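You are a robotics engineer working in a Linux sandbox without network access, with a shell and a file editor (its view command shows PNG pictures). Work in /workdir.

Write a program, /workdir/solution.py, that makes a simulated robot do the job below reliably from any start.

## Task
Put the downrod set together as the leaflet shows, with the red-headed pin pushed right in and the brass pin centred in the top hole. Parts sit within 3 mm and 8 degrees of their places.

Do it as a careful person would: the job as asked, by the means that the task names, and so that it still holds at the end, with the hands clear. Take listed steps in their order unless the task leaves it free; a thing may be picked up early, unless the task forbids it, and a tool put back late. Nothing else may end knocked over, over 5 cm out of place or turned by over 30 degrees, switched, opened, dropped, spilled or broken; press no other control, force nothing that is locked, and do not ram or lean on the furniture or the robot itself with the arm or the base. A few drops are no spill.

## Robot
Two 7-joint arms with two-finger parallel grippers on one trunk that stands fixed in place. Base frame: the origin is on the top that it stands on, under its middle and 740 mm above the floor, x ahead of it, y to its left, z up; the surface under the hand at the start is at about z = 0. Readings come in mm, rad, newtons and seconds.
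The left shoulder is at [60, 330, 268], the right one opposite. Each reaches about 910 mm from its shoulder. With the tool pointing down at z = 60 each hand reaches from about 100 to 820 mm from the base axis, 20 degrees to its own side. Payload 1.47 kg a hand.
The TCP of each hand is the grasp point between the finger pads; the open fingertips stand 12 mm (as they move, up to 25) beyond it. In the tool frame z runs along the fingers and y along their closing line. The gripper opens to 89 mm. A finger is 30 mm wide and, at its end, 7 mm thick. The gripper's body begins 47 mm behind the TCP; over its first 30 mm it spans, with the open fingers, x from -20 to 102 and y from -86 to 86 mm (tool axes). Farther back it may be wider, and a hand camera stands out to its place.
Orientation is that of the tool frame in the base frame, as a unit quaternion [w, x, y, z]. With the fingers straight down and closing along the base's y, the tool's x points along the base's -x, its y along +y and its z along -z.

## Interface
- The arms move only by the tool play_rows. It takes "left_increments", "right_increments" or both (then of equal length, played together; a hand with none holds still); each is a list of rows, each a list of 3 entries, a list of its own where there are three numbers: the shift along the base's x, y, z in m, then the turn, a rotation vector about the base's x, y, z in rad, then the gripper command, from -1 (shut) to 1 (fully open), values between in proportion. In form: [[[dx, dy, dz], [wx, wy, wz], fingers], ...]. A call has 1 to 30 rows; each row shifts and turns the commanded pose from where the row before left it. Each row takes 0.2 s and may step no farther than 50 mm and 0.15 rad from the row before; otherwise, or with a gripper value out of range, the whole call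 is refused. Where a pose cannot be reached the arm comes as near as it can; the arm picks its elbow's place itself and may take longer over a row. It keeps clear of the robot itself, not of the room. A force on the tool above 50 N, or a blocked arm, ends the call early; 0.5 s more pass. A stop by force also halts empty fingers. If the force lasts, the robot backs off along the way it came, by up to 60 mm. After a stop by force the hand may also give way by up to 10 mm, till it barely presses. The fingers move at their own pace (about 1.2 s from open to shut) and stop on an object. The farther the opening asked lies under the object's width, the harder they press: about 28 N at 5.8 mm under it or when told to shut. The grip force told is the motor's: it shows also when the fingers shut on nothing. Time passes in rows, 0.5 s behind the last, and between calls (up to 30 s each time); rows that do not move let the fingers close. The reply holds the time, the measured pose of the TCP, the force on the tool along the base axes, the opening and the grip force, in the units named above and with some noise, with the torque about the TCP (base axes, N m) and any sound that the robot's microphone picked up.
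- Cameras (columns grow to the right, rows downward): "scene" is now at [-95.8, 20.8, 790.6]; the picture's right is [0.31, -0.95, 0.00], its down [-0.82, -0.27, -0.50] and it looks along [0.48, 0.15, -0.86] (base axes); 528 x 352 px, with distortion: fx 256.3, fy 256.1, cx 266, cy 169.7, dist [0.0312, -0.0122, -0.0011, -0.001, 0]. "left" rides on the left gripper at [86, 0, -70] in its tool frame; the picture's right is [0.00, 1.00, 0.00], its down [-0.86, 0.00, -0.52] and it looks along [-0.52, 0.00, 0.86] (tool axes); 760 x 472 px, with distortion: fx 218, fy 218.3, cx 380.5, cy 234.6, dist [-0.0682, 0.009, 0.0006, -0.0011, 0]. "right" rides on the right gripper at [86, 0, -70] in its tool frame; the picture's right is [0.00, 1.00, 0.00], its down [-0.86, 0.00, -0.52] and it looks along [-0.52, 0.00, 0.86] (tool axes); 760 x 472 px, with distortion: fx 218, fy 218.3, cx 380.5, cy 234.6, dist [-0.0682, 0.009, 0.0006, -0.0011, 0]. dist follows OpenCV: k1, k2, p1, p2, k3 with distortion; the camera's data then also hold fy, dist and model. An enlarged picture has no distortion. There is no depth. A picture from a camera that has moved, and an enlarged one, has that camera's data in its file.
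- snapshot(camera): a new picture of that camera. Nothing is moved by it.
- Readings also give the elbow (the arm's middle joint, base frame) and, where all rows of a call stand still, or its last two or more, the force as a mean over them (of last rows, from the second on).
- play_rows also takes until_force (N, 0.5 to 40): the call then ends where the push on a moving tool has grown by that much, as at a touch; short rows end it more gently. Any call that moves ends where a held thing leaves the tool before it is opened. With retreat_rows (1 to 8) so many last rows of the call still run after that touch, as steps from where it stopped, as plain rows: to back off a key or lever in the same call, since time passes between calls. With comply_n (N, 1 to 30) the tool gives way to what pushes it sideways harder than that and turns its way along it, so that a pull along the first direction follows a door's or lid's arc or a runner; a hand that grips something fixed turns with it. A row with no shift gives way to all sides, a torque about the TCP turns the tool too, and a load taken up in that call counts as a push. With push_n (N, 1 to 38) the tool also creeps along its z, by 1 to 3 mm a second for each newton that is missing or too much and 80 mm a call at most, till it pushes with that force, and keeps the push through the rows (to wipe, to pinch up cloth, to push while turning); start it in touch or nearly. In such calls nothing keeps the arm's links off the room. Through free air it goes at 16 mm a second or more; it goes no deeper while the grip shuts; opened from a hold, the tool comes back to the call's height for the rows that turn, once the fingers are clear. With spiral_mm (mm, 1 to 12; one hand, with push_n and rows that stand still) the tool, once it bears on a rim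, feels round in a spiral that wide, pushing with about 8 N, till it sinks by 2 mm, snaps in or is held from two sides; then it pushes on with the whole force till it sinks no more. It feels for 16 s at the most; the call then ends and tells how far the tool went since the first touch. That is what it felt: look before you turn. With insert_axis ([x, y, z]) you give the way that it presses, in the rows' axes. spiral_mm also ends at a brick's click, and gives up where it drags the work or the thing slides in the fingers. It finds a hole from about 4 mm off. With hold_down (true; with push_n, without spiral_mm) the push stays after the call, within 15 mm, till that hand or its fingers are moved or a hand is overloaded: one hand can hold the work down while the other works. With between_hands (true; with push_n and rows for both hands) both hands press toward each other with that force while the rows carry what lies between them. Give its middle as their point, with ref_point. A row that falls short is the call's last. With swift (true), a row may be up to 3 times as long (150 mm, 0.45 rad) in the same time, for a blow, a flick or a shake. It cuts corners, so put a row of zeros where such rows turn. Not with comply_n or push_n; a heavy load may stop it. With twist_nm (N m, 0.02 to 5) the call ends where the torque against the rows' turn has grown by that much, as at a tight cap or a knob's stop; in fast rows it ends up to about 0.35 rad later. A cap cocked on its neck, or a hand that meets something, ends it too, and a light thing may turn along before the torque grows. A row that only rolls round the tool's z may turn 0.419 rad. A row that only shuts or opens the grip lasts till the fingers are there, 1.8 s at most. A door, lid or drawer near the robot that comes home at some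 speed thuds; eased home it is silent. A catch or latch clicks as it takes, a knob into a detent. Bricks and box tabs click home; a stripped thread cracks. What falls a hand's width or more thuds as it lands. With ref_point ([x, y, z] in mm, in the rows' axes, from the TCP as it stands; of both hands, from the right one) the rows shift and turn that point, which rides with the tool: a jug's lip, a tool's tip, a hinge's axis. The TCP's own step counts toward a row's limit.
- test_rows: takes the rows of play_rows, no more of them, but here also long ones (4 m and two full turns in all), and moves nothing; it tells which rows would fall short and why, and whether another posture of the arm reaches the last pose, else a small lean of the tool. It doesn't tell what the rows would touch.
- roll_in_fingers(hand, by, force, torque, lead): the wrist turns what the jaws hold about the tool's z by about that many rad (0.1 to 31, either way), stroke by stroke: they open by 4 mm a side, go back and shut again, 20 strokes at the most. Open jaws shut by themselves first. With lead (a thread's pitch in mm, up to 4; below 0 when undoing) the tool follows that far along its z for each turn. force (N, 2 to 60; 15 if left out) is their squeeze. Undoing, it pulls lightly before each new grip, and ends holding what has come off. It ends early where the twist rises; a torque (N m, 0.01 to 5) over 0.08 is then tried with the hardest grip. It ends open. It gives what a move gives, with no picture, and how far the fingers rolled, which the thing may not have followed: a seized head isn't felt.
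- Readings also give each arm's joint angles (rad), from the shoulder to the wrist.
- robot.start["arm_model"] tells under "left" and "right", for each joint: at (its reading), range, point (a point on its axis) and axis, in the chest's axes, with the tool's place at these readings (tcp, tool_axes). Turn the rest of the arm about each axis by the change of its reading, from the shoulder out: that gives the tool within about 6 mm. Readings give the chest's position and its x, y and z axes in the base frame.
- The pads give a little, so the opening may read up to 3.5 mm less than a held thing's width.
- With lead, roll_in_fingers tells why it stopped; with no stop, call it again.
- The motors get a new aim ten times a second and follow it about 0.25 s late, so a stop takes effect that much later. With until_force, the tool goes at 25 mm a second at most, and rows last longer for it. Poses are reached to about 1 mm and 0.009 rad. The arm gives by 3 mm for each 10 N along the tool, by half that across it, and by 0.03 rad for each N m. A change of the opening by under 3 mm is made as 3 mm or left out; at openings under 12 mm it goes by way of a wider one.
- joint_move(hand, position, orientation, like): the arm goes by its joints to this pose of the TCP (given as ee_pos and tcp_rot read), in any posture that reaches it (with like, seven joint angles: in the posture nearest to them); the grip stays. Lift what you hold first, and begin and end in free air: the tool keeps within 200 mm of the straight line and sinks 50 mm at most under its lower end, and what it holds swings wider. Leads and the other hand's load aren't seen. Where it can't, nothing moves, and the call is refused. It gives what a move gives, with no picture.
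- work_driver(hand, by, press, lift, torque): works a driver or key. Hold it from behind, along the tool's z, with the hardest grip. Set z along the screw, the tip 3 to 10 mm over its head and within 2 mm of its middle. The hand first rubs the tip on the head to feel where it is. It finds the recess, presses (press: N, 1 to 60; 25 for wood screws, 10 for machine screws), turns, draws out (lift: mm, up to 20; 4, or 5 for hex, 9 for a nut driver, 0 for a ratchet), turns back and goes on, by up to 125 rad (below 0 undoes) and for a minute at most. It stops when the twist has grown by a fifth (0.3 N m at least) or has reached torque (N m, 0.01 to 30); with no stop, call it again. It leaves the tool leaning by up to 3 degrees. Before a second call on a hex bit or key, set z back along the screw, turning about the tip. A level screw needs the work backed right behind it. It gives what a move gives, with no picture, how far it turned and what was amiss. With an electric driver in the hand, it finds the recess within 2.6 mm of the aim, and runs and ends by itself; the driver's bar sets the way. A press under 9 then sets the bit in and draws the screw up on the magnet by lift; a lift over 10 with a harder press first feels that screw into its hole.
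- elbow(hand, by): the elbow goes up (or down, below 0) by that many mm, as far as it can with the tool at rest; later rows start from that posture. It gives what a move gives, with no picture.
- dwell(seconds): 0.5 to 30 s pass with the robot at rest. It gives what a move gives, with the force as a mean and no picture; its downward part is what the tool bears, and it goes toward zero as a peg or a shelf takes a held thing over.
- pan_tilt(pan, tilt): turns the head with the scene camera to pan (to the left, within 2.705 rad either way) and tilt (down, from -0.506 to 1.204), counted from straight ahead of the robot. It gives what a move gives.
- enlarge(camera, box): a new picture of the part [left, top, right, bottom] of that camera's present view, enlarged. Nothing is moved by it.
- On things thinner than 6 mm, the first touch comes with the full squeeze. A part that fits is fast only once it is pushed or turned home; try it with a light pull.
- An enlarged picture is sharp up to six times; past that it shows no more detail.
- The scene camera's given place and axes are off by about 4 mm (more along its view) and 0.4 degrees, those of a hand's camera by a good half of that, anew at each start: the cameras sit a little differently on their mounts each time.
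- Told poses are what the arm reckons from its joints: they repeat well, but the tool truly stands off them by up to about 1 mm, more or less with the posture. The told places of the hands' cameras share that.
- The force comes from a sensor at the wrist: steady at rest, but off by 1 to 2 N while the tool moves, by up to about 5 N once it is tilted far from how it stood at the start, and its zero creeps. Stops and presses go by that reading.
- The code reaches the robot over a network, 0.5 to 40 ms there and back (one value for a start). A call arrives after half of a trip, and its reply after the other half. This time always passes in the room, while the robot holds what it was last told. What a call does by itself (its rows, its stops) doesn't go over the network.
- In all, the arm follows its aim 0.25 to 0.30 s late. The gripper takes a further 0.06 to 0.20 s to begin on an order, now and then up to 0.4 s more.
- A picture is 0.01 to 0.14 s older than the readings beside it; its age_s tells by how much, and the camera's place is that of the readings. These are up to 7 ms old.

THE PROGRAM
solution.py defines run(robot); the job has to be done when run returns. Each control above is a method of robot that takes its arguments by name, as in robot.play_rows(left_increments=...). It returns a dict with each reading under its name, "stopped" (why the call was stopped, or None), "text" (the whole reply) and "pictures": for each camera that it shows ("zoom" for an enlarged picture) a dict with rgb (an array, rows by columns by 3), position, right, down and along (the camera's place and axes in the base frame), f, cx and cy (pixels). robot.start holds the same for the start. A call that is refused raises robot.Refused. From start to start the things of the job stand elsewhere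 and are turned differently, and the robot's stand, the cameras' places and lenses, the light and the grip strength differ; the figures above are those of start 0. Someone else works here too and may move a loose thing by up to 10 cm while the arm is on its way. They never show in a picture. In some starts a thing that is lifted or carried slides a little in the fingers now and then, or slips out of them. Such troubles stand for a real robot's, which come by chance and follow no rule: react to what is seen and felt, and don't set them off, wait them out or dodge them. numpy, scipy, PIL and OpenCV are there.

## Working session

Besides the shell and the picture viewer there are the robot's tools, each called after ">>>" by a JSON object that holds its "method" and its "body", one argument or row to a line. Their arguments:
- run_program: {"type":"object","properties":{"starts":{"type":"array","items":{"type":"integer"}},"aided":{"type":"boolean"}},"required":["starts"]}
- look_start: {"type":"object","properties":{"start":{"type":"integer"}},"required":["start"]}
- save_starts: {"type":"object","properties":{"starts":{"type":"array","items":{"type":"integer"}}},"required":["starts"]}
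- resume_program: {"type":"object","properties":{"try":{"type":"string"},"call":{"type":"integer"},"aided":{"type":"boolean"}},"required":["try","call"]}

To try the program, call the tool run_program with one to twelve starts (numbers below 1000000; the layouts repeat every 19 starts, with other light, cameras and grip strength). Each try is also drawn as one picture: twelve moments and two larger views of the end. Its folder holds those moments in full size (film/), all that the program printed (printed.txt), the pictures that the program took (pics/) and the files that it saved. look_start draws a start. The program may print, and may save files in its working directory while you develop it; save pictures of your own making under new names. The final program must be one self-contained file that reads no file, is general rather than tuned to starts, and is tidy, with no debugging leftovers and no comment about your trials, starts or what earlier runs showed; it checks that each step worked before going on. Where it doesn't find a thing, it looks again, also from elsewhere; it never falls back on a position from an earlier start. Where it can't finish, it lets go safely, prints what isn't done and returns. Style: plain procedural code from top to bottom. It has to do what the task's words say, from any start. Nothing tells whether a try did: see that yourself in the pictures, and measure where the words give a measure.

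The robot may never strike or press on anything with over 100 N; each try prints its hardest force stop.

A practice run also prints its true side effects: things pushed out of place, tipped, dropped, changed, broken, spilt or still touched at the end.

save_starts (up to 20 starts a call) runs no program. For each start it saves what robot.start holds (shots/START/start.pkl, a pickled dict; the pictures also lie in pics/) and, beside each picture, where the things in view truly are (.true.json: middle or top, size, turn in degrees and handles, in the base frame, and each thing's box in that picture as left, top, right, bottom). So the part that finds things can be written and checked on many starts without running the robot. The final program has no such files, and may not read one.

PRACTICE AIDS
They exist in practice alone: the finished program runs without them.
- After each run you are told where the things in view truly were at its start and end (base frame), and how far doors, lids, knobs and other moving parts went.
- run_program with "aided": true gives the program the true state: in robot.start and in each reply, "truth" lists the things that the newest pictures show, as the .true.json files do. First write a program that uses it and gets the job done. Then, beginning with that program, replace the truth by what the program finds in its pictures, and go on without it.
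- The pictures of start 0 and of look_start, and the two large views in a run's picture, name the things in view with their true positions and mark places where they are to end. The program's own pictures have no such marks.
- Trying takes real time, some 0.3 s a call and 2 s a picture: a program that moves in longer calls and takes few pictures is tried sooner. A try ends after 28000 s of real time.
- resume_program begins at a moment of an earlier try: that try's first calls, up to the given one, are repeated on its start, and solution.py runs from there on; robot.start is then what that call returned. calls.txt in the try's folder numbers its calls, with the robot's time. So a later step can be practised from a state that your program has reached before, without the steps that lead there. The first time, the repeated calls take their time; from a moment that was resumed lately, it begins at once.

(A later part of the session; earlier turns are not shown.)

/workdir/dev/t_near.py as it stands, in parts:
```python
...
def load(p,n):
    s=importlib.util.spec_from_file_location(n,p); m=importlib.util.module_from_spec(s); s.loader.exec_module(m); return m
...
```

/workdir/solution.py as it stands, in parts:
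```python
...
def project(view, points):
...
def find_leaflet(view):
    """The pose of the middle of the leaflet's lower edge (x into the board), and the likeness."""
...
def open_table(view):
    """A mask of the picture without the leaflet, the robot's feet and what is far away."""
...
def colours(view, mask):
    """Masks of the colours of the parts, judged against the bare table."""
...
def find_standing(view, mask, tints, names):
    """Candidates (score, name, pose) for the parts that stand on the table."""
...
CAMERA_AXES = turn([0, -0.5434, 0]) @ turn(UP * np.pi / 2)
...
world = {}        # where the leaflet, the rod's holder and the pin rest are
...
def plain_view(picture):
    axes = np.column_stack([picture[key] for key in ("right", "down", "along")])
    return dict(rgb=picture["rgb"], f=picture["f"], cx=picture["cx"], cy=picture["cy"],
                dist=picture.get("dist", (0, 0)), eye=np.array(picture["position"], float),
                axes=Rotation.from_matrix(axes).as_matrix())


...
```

>>> {"method": "run_program", "body": {
  "starts": [360,361,362,363,364,365,366,367,368]
}}

```text
start 360: the program ran to its end; ended at 692 s after 454 calls; force stops 0; side effects: none; picture: runs/069_start360/film.png
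truly, at the start (base frame, mm): motor coupling middle [323.0, -20.0, 18.0], turned 124.0 degrees; short downrod middle [370.0, 255.0, 73.0], turned -60.0 degrees; red-headed pin middle [158.0, -212.0, 5.0], turned 130.0 degrees; coupling cover middle [145.0, 72.0, 23.0], turned 5.0 degrees; trim ring middle [416.0, 322.0, 6.0], turned -20.0 degrees; ceiling cup middle [370.0, -281.0, 23.0], turned 81.0 degrees; hanger ball middle [252.0, 73.0, 15.0], turned 74.0 degrees; brass pin middle [332.0, -117.0, 6.0], turned -94.0 degrees; downrod leaflet middle [608.0, 120.0, 133.0], turned -98.0 degrees
truly, at the end (base frame, mm): motor coupling middle [370.0, 130.0, 18.0], turned -120.0 degrees; short downrod middle [370.0, 130.0, 78.0], turned -122.0 degrees; coupling cover middle [370.0, 130.0, 29.0], turned 41.0 degrees; trim ring middle [370.0, 130.0, 58.0], turned -75.0 degrees; ceiling cup middle [371.0, 130.0, 86.0], turned 103.0 degrees; hanger ball middle [370.0, 130.0, 81.0], turned 75.0 degrees; brass pin middle [370.0, 130.0, 133.0], turned -122.0 degrees
coupling: the coupling slipped out of the fingers
ceiling cup: the ceiling cup slipped out of the fingers
ceiling cup: the ceiling cup did not come up with the fingers
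brass pin: the brass pin slipped out of the fingers
brass pin: the brass pin slipped out of the fingers
The downrod set is together.

start 361: the program ran to its end; ended at 498 s after 351 calls; force stops 0; side effects: none; picture: runs/069_start361/film.png
truly, at the start (base frame, mm): motor coupling middle [408.0, 221.0, 18.0], turned -171.0 degrees; short downrod middle [370.0, 405.0, 73.0], turned -60.0 degrees; red-headed pin middle [428.0, 70.0, 5.0], turned -121.0 degrees; coupling cover middle [204.0, 430.0, 23.0], turned 135.0 degrees; trim ring middle [300.0, 315.0, 6.0], turned 62.0 degrees; ceiling cup middle [410.0, -83.0, 23.0], turned -43.0 degrees; hanger ball middle [190.0, 142.0, 15.0], turned -90.0 degrees; brass pin middle [302.0, 54.0, 6.0], turned -131.0 degrees; downrod leaflet middle [613.0, 196.0, 133.0], turned -93.0 degrees
truly, at the end (base frame, mm): motor coupling middle [230.0, -119.0, 18.0], turned 106.0 degrees; short downrod middle [230.0, -119.0, 78.0], turned -75.0 degrees; red-headed pin middle [229.0, -114.0, 22.0], turned 105.0 degrees; coupling cover middle [231.0, -119.0, 29.0], turned -75.0 degrees; trim ring middle [230.0, -120.0, 58.0], turned 3.0 degrees; ceiling cup middle [231.0, -119.0, 86.0], turned -87.0 degrees; hanger ball middle [230.0, -119.0, 81.0], turned -89.0 degrees; brass pin middle [230.0, -119.0, 133.0], turned -75.0 degrees
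The downrod set is together.

start 362: the program ran to its end; ended at 541 s after 368 calls; force stops 0; side effects: none; picture: runs/069_start362/film.png
truly, at the start (base frame, mm): motor coupling middle [355.0, 108.0, 18.0], turned -136.0 degrees; short downrod middle [320.0, 505.0, 73.0], turned -60.0 degrees; red-headed pin middle [175.0, 247.0, 5.0], turned -154.0 degrees; coupling cover middle [381.0, 234.0, 23.0], turned 45.0 degrees; trim ring middle [244.0, 553.0, 6.0], turned 120.0 degrees; ceiling cup middle [204.0, 15.0, 23.0], turned 81.0 degrees; hanger ball middle [280.0, 339.0, 15.0], turned -45.0 degrees; brass pin middle [301.0, 245.0, 3.0], turned 98.0 degrees; downrod leaflet middle [571.0, 237.0, 133.0], turned -91.0 degrees
truly, at the end (base frame, mm): motor coupling middle [238.0, -166.0, 18.0], turned -74.0 degrees; short downrod middle [238.0, -166.0, 78.0], turned 107.0 degrees; red-headed pin middle [237.0, -161.0, 22.0], turned 106.0 degrees; coupling cover middle [238.0, -166.0, 29.0], turned 1.0 degrees; trim ring middle [238.0, -166.0, 58.0], turned 62.0 degrees; ceiling cup middle [239.0, -167.0, 86.0], turned 83.0 degrees; hanger ball middle [239.0, -166.0, 81.0], turned -119.0 degrees; brass pin middle [239.0, -167.0, 133.0], turned 106.0 degrees; downrod leaflet middle [571.0, 237.0, 133.0], turned -91.0 degrees
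The downrod set is together.

start 363: the program ran to its end; ended at 524 s after 362 calls; force stops 0; side effects: none; picture: runs/069_start363/film.png
truly, at the start (base frame, mm): motor coupling middle [119.0, 84.0, 18.0], turned 83.0 degrees; short downrod middle [370.0, 455.0, 73.0], turned -60.0 degrees; red-headed pin middle [322.0, 177.0, 5.0], turned 22.0 degrees; coupling cover middle [418.0, 196.0, 23.0], turned -84.0 degrees; trim ring middle [359.0, 362.0, 6.0], turned -142.0 degrees; ceiling cup middle [356.0, -32.0, 23.0], turned 43.0 degrees; hanger ball middle [246.0, 332.0, 15.0], turned -148.0 degrees; brass pin middle [263.0, 257.0, 3.0], turned 166.0 degrees; downrod leaflet middle [616.0, 171.0, 133.0], turned -88.0 degrees
truly, at the end (base frame, mm): short downrod middle [219.0, -159.0, 78.0], turned -75.0 degrees; red-headed pin middle [217.0, -154.0, 22.0], turned 104.0 degrees; coupling cover middle [219.0, -159.0, 29.0], turned -162.0 degrees; trim ring middle [219.0, -159.0, 58.0], turned 110.0 degrees; ceiling cup middle [218.0, -159.0, 86.0], turned -31.0 degrees; hanger ball middle [219.0, -159.0, 81.0], turned 123.0 degrees; brass pin middle [219.0, -159.0, 133.0], turned 105.0 degrees
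The downrod set is together.

start 364: the program ran to its end; ended at 776 s after 492 calls; force stops 0; side effects: none; picture: runs/069_start364/film.png
truly, at the start (base frame, mm): motor coupling middle [227.0, 196.0, 18.0], turned 53.0 degrees; short downrod middle [370.0, 455.0, 73.0], turned -60.0 degrees; red-headed pin middle [106.0, 114.0, 5.0], turned -87.0 degrees; coupling cover middle [291.0, 329.0, 23.0], turned -115.0 degrees; trim ring middle [503.0, 412.0, 6.0], turned 3.0 degrees; ceiling cup middle [409.0, -92.0, 23.0], turned -4.0 degrees; hanger ball middle [418.0, 214.0, 15.0], turned -95.0 degrees; brass pin middle [440.0, 23.0, 3.0], turned 57.0 degrees; downrod leaflet middle [622.0, 146.0, 133.0], turned -91.0 degrees
truly, at the end (base frame, mm): motor coupling middle [220.0, -69.0, 18.0], turned -75.0 degrees; short downrod middle [220.0, -69.0, 78.0], turned -74.0 degrees; coupling cover middle [220.0, -70.0, 29.0], turned -157.0 degrees; trim ring middle [221.0, -70.0, 58.0], turned 163.0 degrees; ceiling cup middle [220.0, -68.0, 86.0], turned -50.0 degrees; hanger ball middle [221.0, -69.0, 81.0], turned 51.0 degrees; brass pin middle [220.0, -68.0, 133.0], turned 106.0 degrees
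cover: the cover slipped out of the fingers
hanger ball: the hanger ball slipped out of the fingers
brass pin: the brass pin slipped out of the fingers
The downrod set is together.

start 365: the program ran to its end; ended at 600 s after 416 calls; force stops 0; side effects: none; picture: runs/069_start365/film.png
truly, at the start (base frame, mm): motor coupling middle [257.0, 101.0, 18.0], turned -157.0 degrees; short downrod middle [320.0, 405.0, 73.0], turned -60.0 degrees; red-headed pin middle [247.0, -65.0, 5.0], turned -6.0 degrees; coupling cover middle [316.0, 220.0, 23.0], turned 87.0 degrees; trim ring middle [139.0, 194.0, 6.0], turned -4.0 degrees; ceiling cup middle [288.0, -121.0, 23.0], turned 177.0 degrees; hanger ball middle [354.0, 22.0, 15.0], turned -84.0 degrees; brass pin middle [306.0, -12.0, 3.0], turned 54.0 degrees; downrod leaflet middle [553.0, 253.0, 133.0], turned -83.0 degrees
truly, at the end (base frame, mm): motor coupling middle [176.0, 120.0, 18.0], turned -150.0 degrees; short downrod middle [176.0, 120.0, 78.0], turned -149.0 degrees; coupling cover middle [176.0, 120.0, 29.0], turned -34.0 degrees; trim ring middle [176.0, 120.0, 58.0], turned -124.0 degrees; ceiling cup middle [176.0, 120.0, 86.0], turned 74.0 degrees; hanger ball middle [176.0, 120.0, 81.0], turned 140.0 degrees; brass pin middle [175.0, 120.0, 133.0], turned 31.0 degrees; downrod leaflet middle [553.0, 253.0, 133.0], turned -83.0 degrees
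coupling: the coupling was not where it was expected
The downrod set is together.

start 366: the program ran to its end; ended at 522 s after 358 calls; force stops 0; side effects: none; picture: runs/069_start366/film.png
truly, at the start (base frame, mm): motor coupling middle [230.0, 341.0, 18.0], turned 80.0 degrees; short downrod middle [370.0, 355.0, 73.0], turned -60.0 degrees; red-headed pin middle [233.0, -134.0, 5.0], turned -26.0 degrees; coupling cover middle [136.0, 130.0, 23.0], turned 108.0 degrees; trim ring middle [173.0, 16.0, 6.0], turned 174.0 degrees; ceiling cup middle [343.0, -154.0, 23.0], turned -1.0 degrees; hanger ball middle [351.0, 176.0, 15.0], turned 52.0 degrees; brass pin middle [271.0, -46.0, 6.0], turned -100.0 degrees; downrod leaflet middle [597.0, 38.0, 133.0], turned -84.0 degrees
truly, at the end (base frame, mm): motor coupling middle [393.0, 63.0, 18.0], turned 69.0 degrees; short downrod middle [394.0, 63.0, 78.0], turned -113.0 degrees; coupling cover middle [394.0, 63.0, 29.0], turned 106.0 degrees; trim ring middle [393.0, 63.0, 58.0], turned 174.0 degrees; ceiling cup middle [393.0, 64.0, 86.0], turned 15.0 degrees; hanger ball middle [394.0, 63.0, 81.0], turned 44.0 degrees; brass pin middle [394.0, 63.0, 133.0], turned -113.0 degrees
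cover: the cover slipped out of the fingers
trim ring: the trim ring slipped out of the fingers
The downrod set is together.

start 367: the program ran to its end; ended at 620 s after 438 calls; force stops 0; side effects: none; picture: runs/069_start367/film.png
truly, at the start (base frame, mm): motor coupling middle [439.0, -144.0, 18.0], turned 145.0 degrees; short downrod middle [223.0, 18.0, 73.0], turned -15.0 degrees; red-headed pin middle [322.0, -409.0, 5.0], turned 17.0 degrees; coupling cover middle [184.0, -272.0, 23.0], turned -127.0 degrees; trim ring middle [320.0, -35.0, 6.0], turned -58.0 degrees; ceiling cup middle [525.0, -385.0, 23.0], turned 124.0 degrees; hanger ball middle [557.0, -522.0, 15.0], turned 147.0 degrees; brass pin middle [310.0, -244.0, 3.0], turned 155.0 degrees; downrod leaflet middle [491.0, 63.0, 133.0], turned -46.0 degrees
truly, at the end (base frame, mm): motor coupling middle [181.0, -119.0, 18.0], turned 162.0 degrees; short downrod middle [180.0, -119.0, 78.0], turned -18.0 degrees; red-headed pin middle [186.0, -121.0, 22.0], turned -18.0 degrees; coupling cover middle [180.0, -119.0, 29.0], turned -22.0 degrees; trim ring middle [180.0, -119.0, 58.0], turned 42.0 degrees; ceiling cup middle [181.0, -118.0, 86.0], turned -86.0 degrees; hanger ball middle [181.0, -118.0, 81.0], turned -44.0 degrees; brass pin middle [180.0, -119.0, 133.0], turned -16.0 degrees; downrod leaflet middle [491.0, 63.0, 133.0], turned -46.0 degrees
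red-headed pin: the red-headed pin met something above the table
red-headed pin: the red-headed pin met something above the table
red-headed pin: the red-headed pin slipped out of the fingers
cover: the fingers closed to 0 mm, not on the cover
The downrod set is together.

start 368: the program ran to its end; ended at 648 s after 454 calls; force stops 0; side effects: none; picture: runs/069_start368/film.png
truly, at the start (base frame, mm): motor coupling middle [212.0, 96.0, 18.0], turned -106.0 degrees; short downrod middle [370.0, 255.0, 73.0], turned -60.0 degrees; red-headed pin middle [260.0, -115.0, 8.0], turned 177.0 degrees; coupling cover middle [351.0, 104.0, 23.0], turned -83.0 degrees; trim ring middle [161.0, 262.0, 6.0], turned 128.0 degrees; ceiling cup middle [377.0, -161.0, 23.0], turned -60.0 degrees; hanger ball middle [174.0, -109.0, 15.0], turned 143.0 degrees; brass pin middle [389.0, 13.0, 3.0], turned -37.0 degrees; downrod leaflet middle [596.0, -3.0, 133.0], turned -94.0 degrees
truly, at the end (base frame, mm): motor coupling middle [190.0, 80.0, 18.0], turned -90.0 degrees; short downrod middle [190.0, 79.0, 78.0], turned -90.0 degrees; red-headed pin middle [190.0, 85.0, 22.0], turned 91.0 degrees; coupling cover middle [190.0, 79.0, 29.0], turned -170.0 degrees; trim ring middle [190.0, 80.0, 58.0], turned 110.0 degrees; ceiling cup middle [191.0, 79.0, 86.0], turned 177.0 degrees; hanger ball middle [190.0, 79.0, 81.0], turned 46.0 degrees; brass pin middle [190.0, 78.0, 133.0], turned -91.0 degrees
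cover: the fingers closed to 0 mm, not on the cover
ceiling cup: the ceiling cup slipped out of the fingers
ceiling cup: the ceiling cup slipped out of the fingers
hanger ball: the hanger ball slipped out of the fingers
The downrod set is together.
```

```bash
cd /workdir && ls runs/068_start355/pics | grep png | head -30 | tr '\n' ' '; cat src/c_vision.py | sed -n '/^def open_table/,/^def find_rod/p'
```

```text
000_left.png 000_right.png 000_scene.png 008_zoom.png 018_zoom.png 022_zoom.png 029_zoom.png 033_zoom.png 042_zoom.png 049_zoom.png 057_zoom.png 062_zoom.png 065_zoom.png 071_zoom.png 078_zoom.png 085_zoom.png 093_zoom.png 103_zoom.png 111_zoom.png 116_zoom.png 119_zoom.png 126_zoom.png 134_zoom.png 137_zoom.png 141_zoom.png 146_zoom.png 147_zoom.png 151_zoom.png 168_zoom.png 172_zoom.png def open_table(view):
    """A mask of the picture without the leaflet, the robot's feet and what is far away."""
    height, width = view["rgb"].shape[:2]
    ground = on_plane(view, np.dstack(np.meshgrid(np.arange(width), np.arange(height))), 0)
    mask = ((np.abs(ground[..., 0] - 350) < 370) & (np.abs(ground[..., 1]) < 720)).astype(np.uint8)
    origin, axes = world["leaflet"]
    mask[((ground - origin) @ axes)[..., 0] > LEAFLET_DEPTH] = 0
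    corners = leaflet_face(*block((-LEAFLET_WIDTH / 2, LEAFLET_WIDTH / 2), (0, LEAFLET_FACE), gap=60).T)
    blot(mask, view, origin + np.vstack([corners, corners * [1, 1, 0]]) @ axes.T, 6)
    for foot in (*SHOULDER.values(), np.zeros(3)):
        blot(mask, view, foot + circle(62, 0, 16), 1)
    for name, pose in view["screens"].items():
        blot(mask, view, skin_of(name, pose), 2)
    for side in (1, -1):
        pad = block((-17, 17), (0, 16), (-20, fingertip(view["gap"]) + 1), gap=50) + [0, view["gap"] / 2, 0]
        blot(mask, view, view["tool"][0] + (pad * [1, side, 1]) @ view["tool"][1].T, 2)
    return mask


def colours(view, mask):
    """Masks of the colours of the parts, judged against the bare table."""
    rgb = cv2.GaussianBlur(view["rgb"].astype(np.float32), (0, 0), 0.8) + 4
    pale = (mask > 0) & (rgb.min(2) > 0.65 * rgb.max(2)) & (rgb.mean(2) > 0.6 * np.percentile(rgb, 70))
    table = np.median(rgb[pale], 0) if pale.sum() > 500 else np.median(rgb, (0, 1))
    r, g, b = np.moveaxis(rgb / table, 2, 0)
    light = (r + g + b) / 3
    found = dict(red=(r > 1.6 * g) & (r > 1.6 * b) & (r > 0.5),
                 gold=(g > 1.35 * b) & (r > 1.55 * b) & (r < 1.55 * g) & (r > 0.4),
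                 blue=(b > 1.5 * r) & (b > 1.2 * g))
    plain = ~(found["red"] | found["gold"] | found["blue"])
    found.update(dark=plain & (light < 0.7) & (g < 1.3 * r), pale=plain & (light > 0.6))
    return {name: (where & (mask > 0)).astype(np.uint8) for name, where in found.items()}


def circle_mean(layers, view, radius, z):
    """For each place on the map, the mean of the layers round a level circle over that place.

    The layers show the picture as cast on the table; each point takes the one for its direction."""
    grow = view["eye"][2] / (view["eye"][2] - z)
    offsets = np.round(circle(radius * grow / MAP_CELL, 0, 32)).astype(int)
    total = sum(np.roll(layers[k // 2 % len(layers)], -offset[:2], (0, 1)) for k, offset in enumerate(offsets))
    under = (view["eye"][1::-1] - MAP_CORNER[::-1]) / MAP_CELL
    back = np.column_stack([grow * np.eye(2), (1 - grow) * under])
    return cv2.warpAffine(total / 32, back, total.shape[::-1], flags=cv2.INTER_LINEAR | cv2.WARP_INVERSE_MAP)


def find_standing(view, mask, tints, names):
    """Candidates (score, name, pose) for the parts that stand on the table."""
    cells = MAP_CORNER + MAP_CELL * np.moveaxis(np.indices((500, 960)), 0, -1)
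    pixels = project(view, np.insert(cells, 2, 0, -1))
    gradient = gradients(sample(view["rgb"], pixels), 1.0)
    valid = cv2.erode(sample(mask, pixels), np.ones((5, 5), np.uint8))
    rims = [valid * soft(edge_across(gradient, np.sin(a), np.cos(a))).astype(np.float32)
            for a in (np.arange(8) + 0.25) * np.pi / 8]
    candidates = []
    for name in names:
        sign = SIGNS[name]
        tint = [sample(tints[sign["colour"]], pixels).astype(np.float32)]
        likeness = (np.mean([circle_mean(rims, view, *rim) for rim in sign["rims"]], 0)
                    * np.mean([circle_mean(tint, view, *face) for face in sign["faces"]], 0) ** 2)
        for _ in range(3):
            cell = np.unravel_index(likeness.argmax(), likeness.shape)
            if likeness[cell] < 0.1:
                break
            pose, score = fit(name, [view], (flat(cells[cell]), LEVEL), [3, 3, 0, 0, 0, 0], 2)
            candidates.append((np.sqrt(score * likeness[cell]), name, pose))
            cv2.circle(likeness, (int(cell[1]), int(cell[0])), 20, 0, -1)
    return candidates


def blobs(view, mask, z):
    """The mask's patches as points on the level z, the largest first."""
    _, labels, stats, _ = cv2.connectedComponentsWithStats(cv2.dilate(mask, np.ones((3, 3), np.uint8)))
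    order = [k for k in 1 + np.argsort(-stats[1:, cv2.CC_STAT_AREA]) if stats[k, cv2.CC_STAT_AREA] > 20]
    return [on_plane(view, np.argwhere((labels == k) & (mask > 0))[:, ::-1], z) for k in order[:6]]


def find_rod(view, tints):
```

```bash
cd /workdir && python3 - <<'E'
from PIL import Image, ImageDraw
import glob
fs=sorted(glob.glob('runs/068_start355/pics/*_zoom.png'))[1:7]
ims=[Image.open(f).convert('RGB') for f in fs]
w,h=640,398
M=Image.new('RGB',(w*2,h*3))
for i,(f,im) in enumerate(zip(fs,ims)):
    t=im.resize((w,h)); ImageDraw.Draw(t).text((5,5),f.split('/')[-1],fill='yellow'); M.paste(t,((i%2)*w,(i//2)*h))
M.save('pics/m355.png')
E
cat dev/t_detect.py | head -40
```

```text
import pickle,glob,sys,time
sys.path.insert(0,'/workdir/dev')
from layouts import truth
from rect import tile
SHOULDER={'left':np.array([60.,330.,0]),'right':np.array([60.,-330.,0])}; world={}
def fingertip(w): return float(np.interp(w,[0,20,45,67,89],[25.3,25.3,23.3,19.3,12]))
def mk(pic):
    return dict(rgb=pic['rgb'],f=pic['f'],cx=pic['cx'],cy=pic['cy'],dist=pic.get('dist',np.zeros(5)),eye=np.array(pic['position'],float),axes=np.stack([pic[k] for k in('right','down','along')],1),screens=[],tool=(np.array([0,0,-500.]),np.eye(3)),gap=89)
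for d in sorted(glob.glob('/workdir/runs/01[34]_start*/log.pkl')):
    n=int(d.split('start')[1].split('/')[0]); L=pickle.load(open(d,'rb')); T=truth(n)
    if n==8: T['brass']=dict(centre=[100,150,3],yaw=90)
    t=time.time(); lp,s=find_leaflet(mk(L[1]['pic'])); world['leaflet']=lp; c=lp[0]+96*lp[1][:,0]
    print(n,'leaflet',np.round(c[:2]-T['leaflet']['centre'][:2]),round(np.degrees(bearing(lp[1][:,0]))-90-T['leaflet']['yaw'],1),round(s,2),round(time.time()-t,1))
    for e in L[2:]:
        t=time.time(); v=mk(e['pic']); m=open_table(v); tints=colours(v,m)
        C=find_standing(v,m,tints,list(SIGNS)); out=[]
        for s,name,p in C:
            if apart(p[0],T[name]['centre'])<10:
                for k in('red','gold'): blot(tints[k],v,hull_of(name,p),2)
        C+=find_pin(v,tints['red'],'red')+find_pin(v,tints['gold'],'brass')
        for s,name,p in C:
            e=apart(middle_of(name,p),T[name]['centre']); near=min(T,key=lambda k:apart(p[0],T[k]['centre']))
            if e<10: out.append(f'{name}:{s:.2f}'+(f'/{e:.0f}' if e>4 else ''))
            elif s>0.3: out.append(f'[{name}@{near}:{s:.2f}]')
        print('   ',' '.join(out),round(time.time()-t,1))
```

View /workdir/pics/m355.png

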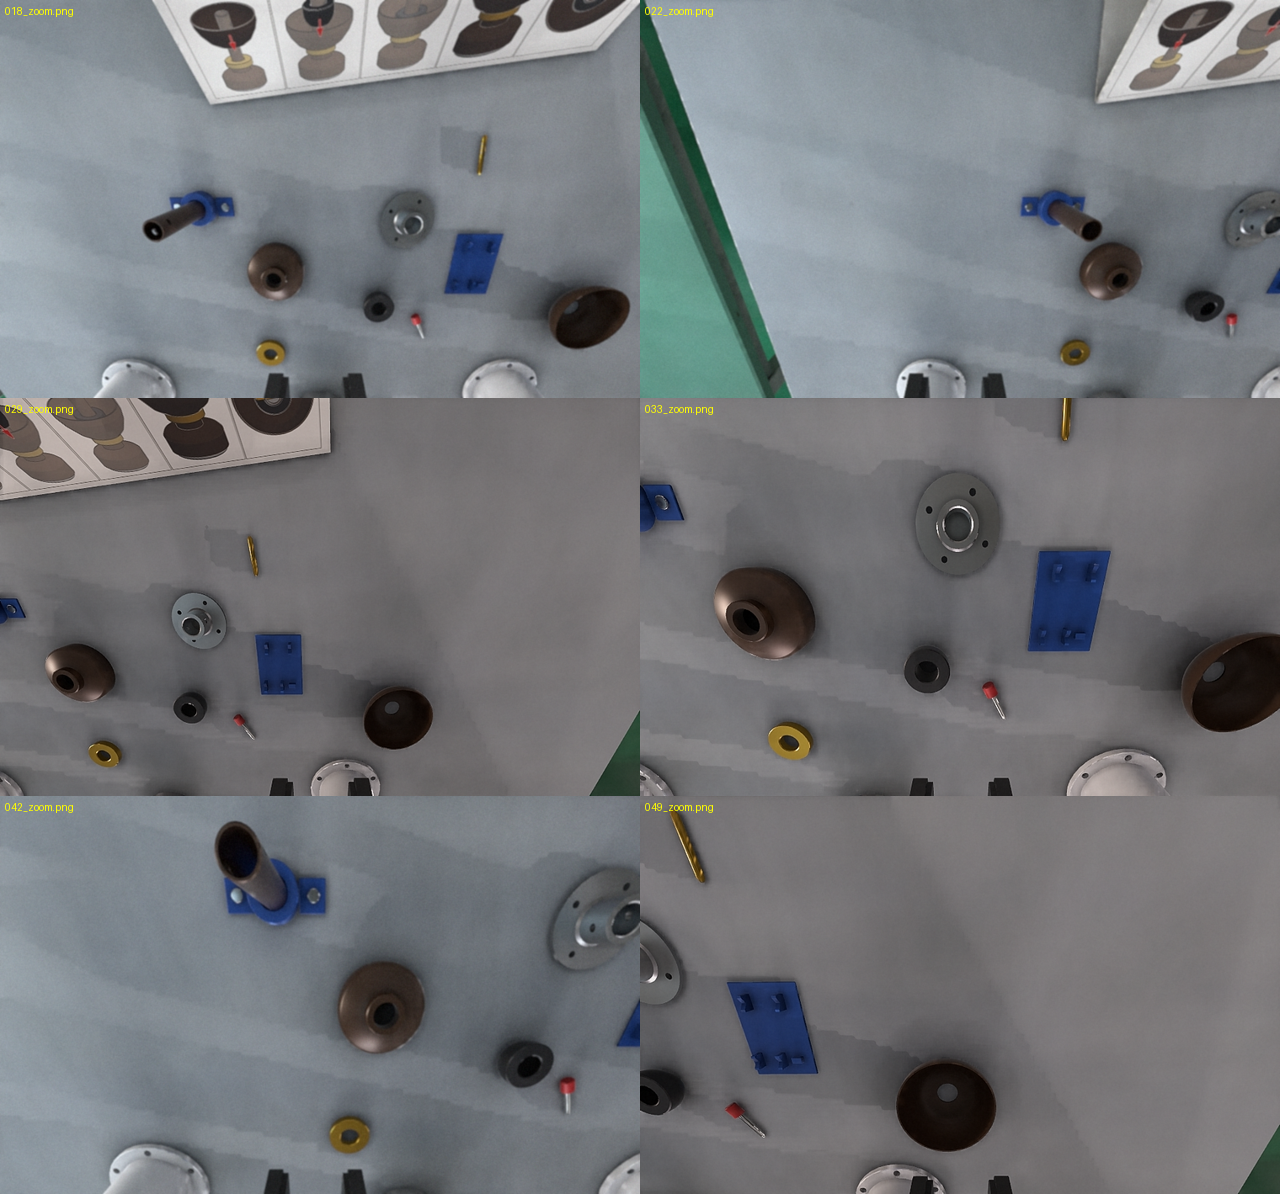

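```bash
cd /workdir && cat runs/068_start355/pics/018_zoom.json | head -c 700; echo; cat > dev/t_355.py <<'E'
import sys,json,glob,importlib.util
import numpy as np, cv2
from PIL import Image
spec=importlib.util.spec_from_file_location('s',sys.argv[1]); s=importlib.util.module_from_spec(spec); spec.loader.exec_module(s)
def pic(f):
    j=json.load(open(f.replace('.png','.json'))); j['rgb']=np.array(Image.open(f).convert('RGB')); return j
def view(f):
    v=s.plain_view(pic(f)); axes=v['axes']@s.CAMERA_AXES.T
    v.update(tool=(v['eye']-axes@s.CAMERA_AT,axes),gap=20,screens={}); return v
if __name__=='__main__':
    d=sys.argv[2]; fs=sorted(glob.glob(d+'/pics/*_zoom.png'))
    s.world['leaflet'],sc=s.find_leaflet(s.plain_view(pic(fs[0])))
    out=[]
    for f in fs[1:6]:
        v=view(f); m=s.open_table(v); t=s.colours(v,m)
        C=s.find_standing(v,m,t,['cover'])
        print(f[-12:],[(round(c,2),p[0][:2].round().tolist()) for c,n,p in C])
        u=s.project(v,np.array([283,61,25.])).astype(int); sl=np.s_[max(u[1]-70,0):u[1]+70,max(u[0]-70,0):u[0]+70]
        k=np.dstack([t['red']*255+t['gold']*200,t['gold']*200+t['pale']*120,t['dark']*255]).astype(np.uint8)
        out.append(np.vstack([cv2.resize(v['rgb'][sl],(250,250)),cv2.resize(k[sl],(250,250))]))
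    Image.fromarray(np.hstack(out)).save('pics/t355.png')
E
python3 dev/t_355.py solution.py runs/068_start355
```

```text
{"position": [435.2, -0.9, 450.3], "right": [-0.0028, -1.0, -0.0026], "down": [-0.8552, 0.001, 0.5183], "along": [-0.5183, 0.0037, -0.8552], "f": 369.2, "cx": 378.7, "cy": 401.5, "age_s": 0.117}
018_zoom.png [(np.float64(0.47), [353.0, -113.0]), (np.float64(0.52), [283.0, 64.0]), (np.float64(0.31), [193.0, -421.0])]
022_zoom.png [(np.float64(0.54), [284.0, 63.0]), (np.float64(0.31), [243.0, -80.0]), (np.float64(0.22), [355.0, -94.0])]
029_zoom.png [(np.float64(0.53), [281.0, 68.0]), (np.float64(0.32), [241.0, -377.0]), (np.float64(0.24), [217.0, -410.0])]
033_zoom.png [(np.float64(0.53), [282.0, 66.0]), (np.float64(0.23), [235.0, -363.0]), (np.float64(0.26), [195.0, -422.0])]
042_zoom.png [(np.float64(0.54), [283.0, 62.0]), (np.float64(0.25), [241.0, -83.0])]
```

View /workdir/pics/t355.png

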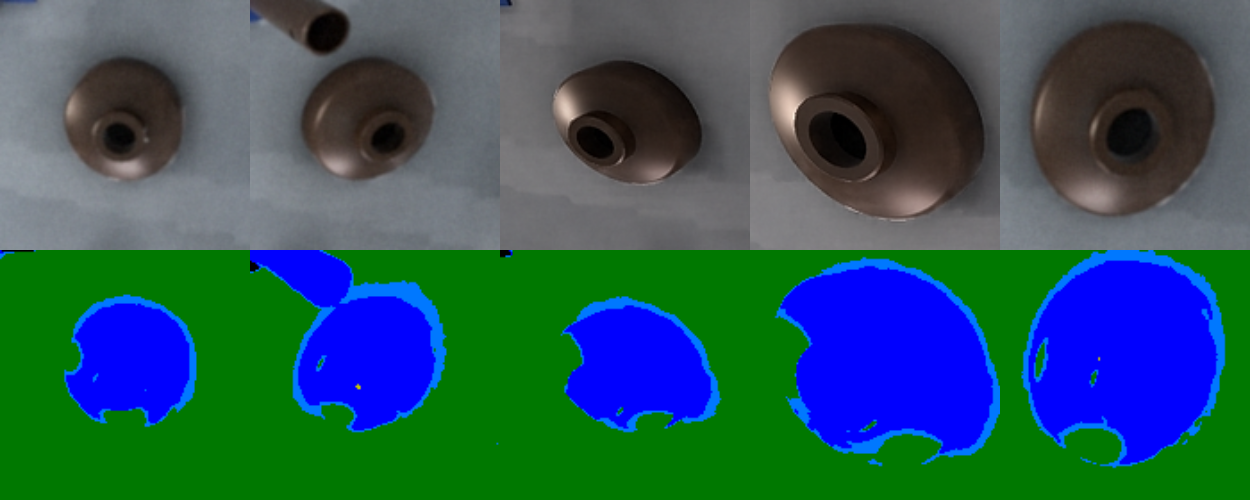

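```bash
cd /workdir && sed -n '/^def find_rod/,$p' src/c_vision.py | head -120; cat dev/layouts.py | head -20; ls runs | wc -l; du -sh runs
```

```text
def find_rod(view, tints):
    """Candidates (score, name, pose) for the rod from its blue holder, for pictures in which its top is unclear."""
    candidates = []
    for patch in blobs(view, tints["blue"], 15):
        pose, score = fit("rod", [view], (flat(patch.mean(0)), LEVEL), [5, 5, 0, 0, 0, 0], 12)
        pixels = project(view, pose[0] + np.arange(45, 120, 10)[:, None] * UP)
        dark = (in_picture(view, pixels) * sample(tints["dark"], pixels)).mean()
        candidates.append((0.8 * np.sqrt(score) * min(dark / 0.8, 1), "rod", pose))
    return candidates


def lying(name, point, yaw):
    """The pose of a pin that lies with the middle of its coloured part at this point."""
    direction = unit(heading(yaw) + UP * (RED_SLOPE if name == "red" else 0))
    return point - direction * PIN_BELLIES[name][0], axes_along(direction)


def find_pin(view, tint, name):
    """Candidates (score, name, pose) for a pin, from the patches of its colour."""
    candidates = []
    for patch in blobs(view, tint, PIN_BELLIES[name][1]):
        middle, size, angle = cv2.minAreaRect(patch[:, :2].astype(np.float32))
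        if not (8 < max(size) < 32 if name == "red" else 15 < max(size) < 58 and min(size) < 18):
            continue
        point = np.array([*middle, patch[0, 2]])
        yaws = np.arange(0, 360, 10) if name == "red" else angle + 90 * (size[1] > size[0]) + np.arange(-8, 9, 4)
        poses = [lying(name, point, yaw) for yaw in np.radians(yaws)]
        pose = max(poses, key=lambda pose: match(name, view, pose, 3)["score"])
        pose, score = fit(name, [view], pose, [3, 3, 0, 0, 0, 0.1], 3, pivot=SHAPES[name]["height"] / 2)
        candidates.append((score, name, pose))
    return candidates


def find_rest(view, blue):
    """The pose of the pin rest if all of it shows in the picture."""
    for patch in blobs(view, blue, REST_BLOCKS[0][4]):
        middle, size, angle = cv2.minAreaRect(patch[:, :2].astype(np.float32))
        if 82 < max(size) < 105 and 56 < min(size) < 78:
            yaw = np.radians(angle + 90 * (size[1] > size[0]))
            return max((fit("rest", [view], (flat(middle), turn(UP * (yaw + half))), [3, 3, 0, 0, 0, 0.05], 6)
                        for half in (0, np.pi)), key=lambda result: result[1])[0]
    return None


def coarse(view, point, grain):
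    """The view with its picture made so small that a pixel covers grain mm at the point."""
    by = max(grain * view["f"] / np.linalg.norm(view["eye"] - point), 1)
    return dict({key: value for key, value in view.items() if isinstance(key, str)},
                rgb=cv2.resize(view["rgb"], None, fx=1 / by, fy=1 / by, interpolation=cv2.INTER_AREA),
                f=view["f"] / by, cx=(view["cx"] + 0.5) / by - 0.5, cy=(view["cy"] + 0.5) / by - 0.5)


def grounded(name, eye, point, axes):
    """The pose of a part that touches the table in this attitude, with its middle in line with the point."""
    middle = axes[:, 2] * SHAPES[name]["height"] / 2
    z = middle[2] - (SHAPES[name]["skin"] @ axes[2]).min()
    return eye + (point - eye) * (eye[2] - z) / (eye[2] - point[2]) - middle, axes


def any_attitude(name, views, point, yaw, reach, hints=()):
    """The pose and score of a part that may lie any way round, seen in line with this point."""
    slopes = np.radians((-25, -12, 0, 12, 25) if name == "rod" else (-65, -40, -15, 15, 35, 60))
    yaws = yaw + np.radians((-6, 0, 6) if name == "rod" else np.arange(0, 360, 30))
    attitudes = [axes_along(heading(a) + np.tan(slope) * UP) for slope in slopes for a in yaws]
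    eye, rough = views[-1]["eye"], coarse(views[-1], point, 0.8)
    poses = [grounded(name, eye, point, axes) for axes in attitudes + [LEVEL, turn([np.pi, 0, 0])]]
    poses = sorted(poses, key=lambda pose: -match(name, rough, pose, reach)["score"])[:6] + list(hints)
    spread = [10, 10, 6 * (len(views) > 1), 0.2, 0.2, 0.2]
    for grain, slide, keep in ((0.8, reach, 3), (0.35, 2, 1), (0, 1, 1)):
        small = [coarse(view, point, grain) for view in views]
        results = sorted((fit(name, small, pose, spread, slide, pivot=SHAPES[name]["height"] / 2) for pose in poses),
                         key=lambda result: -result[1])[:keep]
        poses = [pose if spread[2] else grounded(name, eye, middle_of(name, pose), pose[1]) for pose, _ in results]
    pose, score = results[0]
    return reversed_pose(name, pose) if name in ("rod", "ring") and pose[1][2, 2] < 0 else pose, score


def find_fallen(view, mask, tint, name):
    """Candidates (score, name, pose) for a part in any attitude, from the edges that the mask leaves."""
    gradient = gradients(view["rgb"], 1.0)
    busy = mask * (gradient[..., 0] + gradient[..., 2] > 0.04).astype(np.uint8)
    across = max(2 * SHAPES[name]["radius"], SHAPES[name]["height"])
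    candidates = []
    for patch in blobs(view, cv2.morphologyEx(busy, cv2.MORPH_CLOSE, np.ones((11, 11), np.uint8)), 15):
        middle, size, angle = cv2.minAreaRect(patch[:, :2].astype(np.float32))
        if 0.55 * across < max(size) < 1.7 * across and min(size) > 0.7 * SHAPES[name]["radius"]:
            yaw = np.radians(angle + 90 * (size[1] > size[0]))
            pose, score = any_attitude(name, [view], np.array([*middle, 15]), yaw, 0.2 * across)
            pixels = project(view, skin_of(name, pose))
            coloured = sample(cv2.dilate(tint * mask, np.ones((5, 5), np.uint8)), pixels).mean()
            shown = (in_picture(view, pixels) * sample(mask, pixels)).mean()
            candidates.append((score * min(coloured / 0.7, 1) * min(shown / 0.85, 1) ** 2, name, pose))
    return candidates
import json,glob,numpy as np,cv2,pickle,sys
sys.path.insert(0,'/workdir/dev')
from rect import tile
KEY={'motor coupling':'coupling','short downrod':'rod','red-headed pin':'red','coupling cover':'cover','trim ring':'ring','ceiling cup':'cup','hanger ball':'ball','brass pin':'brass','downrod leaflet':'leaflet'}
def truth(n):
    T={}
    for f in glob.glob(f'/workdir/shots/{n}/pics/*.true.json'):
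        for t in json.load(open(f))['things']: T[KEY.get(t['name'],t['name'])]=t
    return T
if __name__=='__main__':
    ims=[]
    for n in range(19):
        T=truth(n); im=np.full((260,380,3),255,np.uint8); s=0.3
        P=lambda p:(int(190-p[1]*s),int(235-p[0]*s))
        for y in(330,-330): cv2.circle(im,P((60,y)),int(60*s),(150,150,150),-1)
        for k,t in T.items():
            if k in('leaflet','red','brass'):
                a=np.radians(t['yaw']); u=np.array([np.cos(a),np.sin(a)]); v=np.array([-u[1],u[0]]); c=np.array(t['centre'][:2])
                pts=[P(c+i*u*t['size'][0]/2+j*v*t['size'][1]/2) for i,j in((1,1),(1,-1),(-1,-1),(-1,1))]
                cv2.polylines(im,[np.array(pts)],True,dict(leaflet=(0,0,0),red=(0,0,255),brass=(0,160,200))[k],1 if k=='leaflet' else 2)
290
13G	runs
```

```bash
cd /workdir && cat runs/0[4-6]*/printed.txt | sed 's/[0-9.]\+/N/g' | grep -v "slipped\|together\|^ \|^cup\|^seen\|^depth\|^rise\|^left\|^right\|@" | sort | uniq -c | sort -rn | head -40; grep -l "cannot find" runs/0[3-6]*/printed.txt | tr '\n' ' '
cat > dev/sheet.py <<'E'
import sys,glob,re
from PIL import Image, ImageDraw
d,a,b=sys.argv[1],int(sys.argv[2]),int(sys.argv[3])
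fs=[f for f in sorted(glob.glob(d+'/pics/*_zoom.png')) if a<=int(f.split('/')[-1][:3])<=b][:16]
T={int(l.split()[0]):l.split()[1] for l in open(d+'/calls.txt')}
w,h=380,236; M=Image.new('RGB',(w*4,h*((len(fs)+3)//4)))
for i,f in enumerate(fs):
    n=int(f.split('/')[-1][:3]); t=Image.open(f).convert('RGB').resize((w,h)); ImageDraw.Draw(t).text((5,5),f'{n} {T.get(n)}s',fill='yellow'); M.paste(t,((i%4)*w,(i//4)*h))
M.save('pics/sheet.png')
E
for s in 360 367 368; do echo $s; ls runs/069_start$s/pics | grep zoom.png | cut -c1-3 | tr '\n' ' '; echo; done
```

```text
     10 ceiling cup: the right arm fell short of its pose
      9 brass pin: no hand can reach the brass pin
      8 ceiling cup: the ceiling cup lies so that the fingers cannot take it
      8 ceiling cup: the ceiling cup lies mouth down, where it is too wide for the fingers
      8 [N -N   N  ]
      6 Not done: ceiling cup, hanger ball, brass pin
      5 pitch N gap N goal z N
      5 no way
      5 coupling: the coupling was not where it was expected
      5 ceiling cup: cannot find the ceiling cup
      4 cover: the fingers closed to N mm, not on the cover
      4 ceiling cup: the fingers closed to N mm, not on the ceiling cup
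      3 wait N [N  N  N] [ N -N   N] [-N, N, N] [-N, -N, -N] None N
      2 rod: the rod's holes are -N degrees off, or it is not down
      2 red-headed pin: the right arm fell short of its pose
      2 red-headed pin: the red-headed pin met something above the table
      2 rake brass
      2 ceiling cup: the ceiling cup did not come up with the fingers
      2 ceiling cup: stopped in row N (right hand): the held thing left the tool; the commanded pose is now the measured one
      2 ceiling cup: stopped in row N (left hand): the held thing left the tool; the commanded pose is now the measured one
      2 ang N [array([-N, -N, -N]), array([-N,  N, -N])]
      2 [(npNfloatN(-N), N), (npNfloatN(-N), N), (npNfloatN(-N), N), (npNfloatN(-N), N), (npNfloatN(N), N), (npNfloatN(N), N), (npNfloatN(N), N), (npNfloatN(inf), N), (npNfloatN(inf), N)]
      2 ['# [N] N mid [N  N  N] axis [N N N]', '# [N, N] N mid [N  N  N] axis [N N N]'] takes N True Ns
      1 wait [N   N   N] [ N  -N   N] [-N, N, N] [-N, -N, -N] None
      1 wait N [N  N  N ] [ N -N   N] [-N, N, N] [-N, -N, -N] None N
      1 wait N [N  N   N] [ N -N   N] [-N, N, N] [-N, -N, -N] None N
      1 turn N [N  N  N] [ N -N   N] [-N, N, N] [-N, -N, -N] None N
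      1 start setback: the coupling was not where it was expected
      1 staging setback cannot find the ceiling cup
      1 red-headed pin: the left hand cannot bring the red-headed pin to its hole
      1 pressed N [npNfloatN(N), npNfloatN(N)]
      1 press N [N  N  N] [ N -N   N ] [N, N, N] [-N, -N, N] None N
      1 low corner -N -N
      1 lift [N  N  N] [ N -N   N] [-N, N, N] [-N, -N, -N] None
      1 lift [N  N   N] [ N -N   N ] [-N, N, N] [-N, -N, -N] None
      1 lift [N   N   N] [ N  -N   N] [-N, N, N] [-N, -N, -N] None
      1 lift N [N  N  N] [ N -N   N ] [N, N, N] [-N, -N, -N] None N
      1 hanger ball: the hanger ball would not go down
      1 ease [N  N  N] [ N -N   N] [-N, N, N] [-N, -N, -N] None
      1 ease [N  N  N] [ N -N   N ] [-N, N, N] [-N, -N, -N] None
runs/047_start309/printed.txt runs/058_start6/printed.txt runs/068_start355/printed.txt 360
008 018 022 027 028 031 048 052 053 057 074 077 081 084 088 098 101 109 110 114 122 124 133 134 141 142 148 157 160 166 171 175 179 184 188 192 197 202 203 207 208 211 218 219 230 231 235 236 239 247 248 258 259 263 264 268 278 282 283 290 293 303 310 313 314 317 322 323 326 336 341 349 353 354 358 367 368 378 379 382 383 386 393 394 404 405 408 409 412 415 426 429 430 433 441 445 446 449 460 462 468 472 477 481 485 489 493 498 499 
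367
008 016 023 028 035 043 047 051 055 058 059 063 081 085 088 093 096 103 108 112 117 121 126 127 131 140 143 153 154 161 162 166 172 176 184 185 188 196 197 200 208 211 212 216 222 225 233 234 238 248 250 256 261 265 269 273 278 282 286 291 296 297 300 301 304 313 316 317 320 328 329 339 340 343 344 347 355 356 365 366 369 370 374 381 382 392 393 396 397 400 408 409 418 419 423 424 428 438 440 446 451 455 459 463 467 471 476 481 482 
368
008 018 021 022 027 046 049 053 056 060 071 076 080 085 089 095 096 101 109 112 121 122 127 128 132 138 141 149 150 153 164 166 173 177 181 186 190 195 199 203 208 212 218 219 223 224 227 236 239 240 243 251 252 262 263 266 267 270 278 279 289 290 293 294 297 305 309 310 313 321 324 325 328 336 337 348 349 353 354 358 367 372 373 383 388 389 393 398 403 414 415 418 426 427 436 437 440 441 445 454 456 462 466 471 475 479 483 487 491 497 498 
```

```bash
cd /workdir && python3 dev/sheet.py runs/069_start368 262 313 && cp pics/sheet.png pics/s368.png && python3 dev/sheet.py runs/069_start360 278 358 && cp pics/sheet.png pics/s360.png
```

```text
(no output)
```

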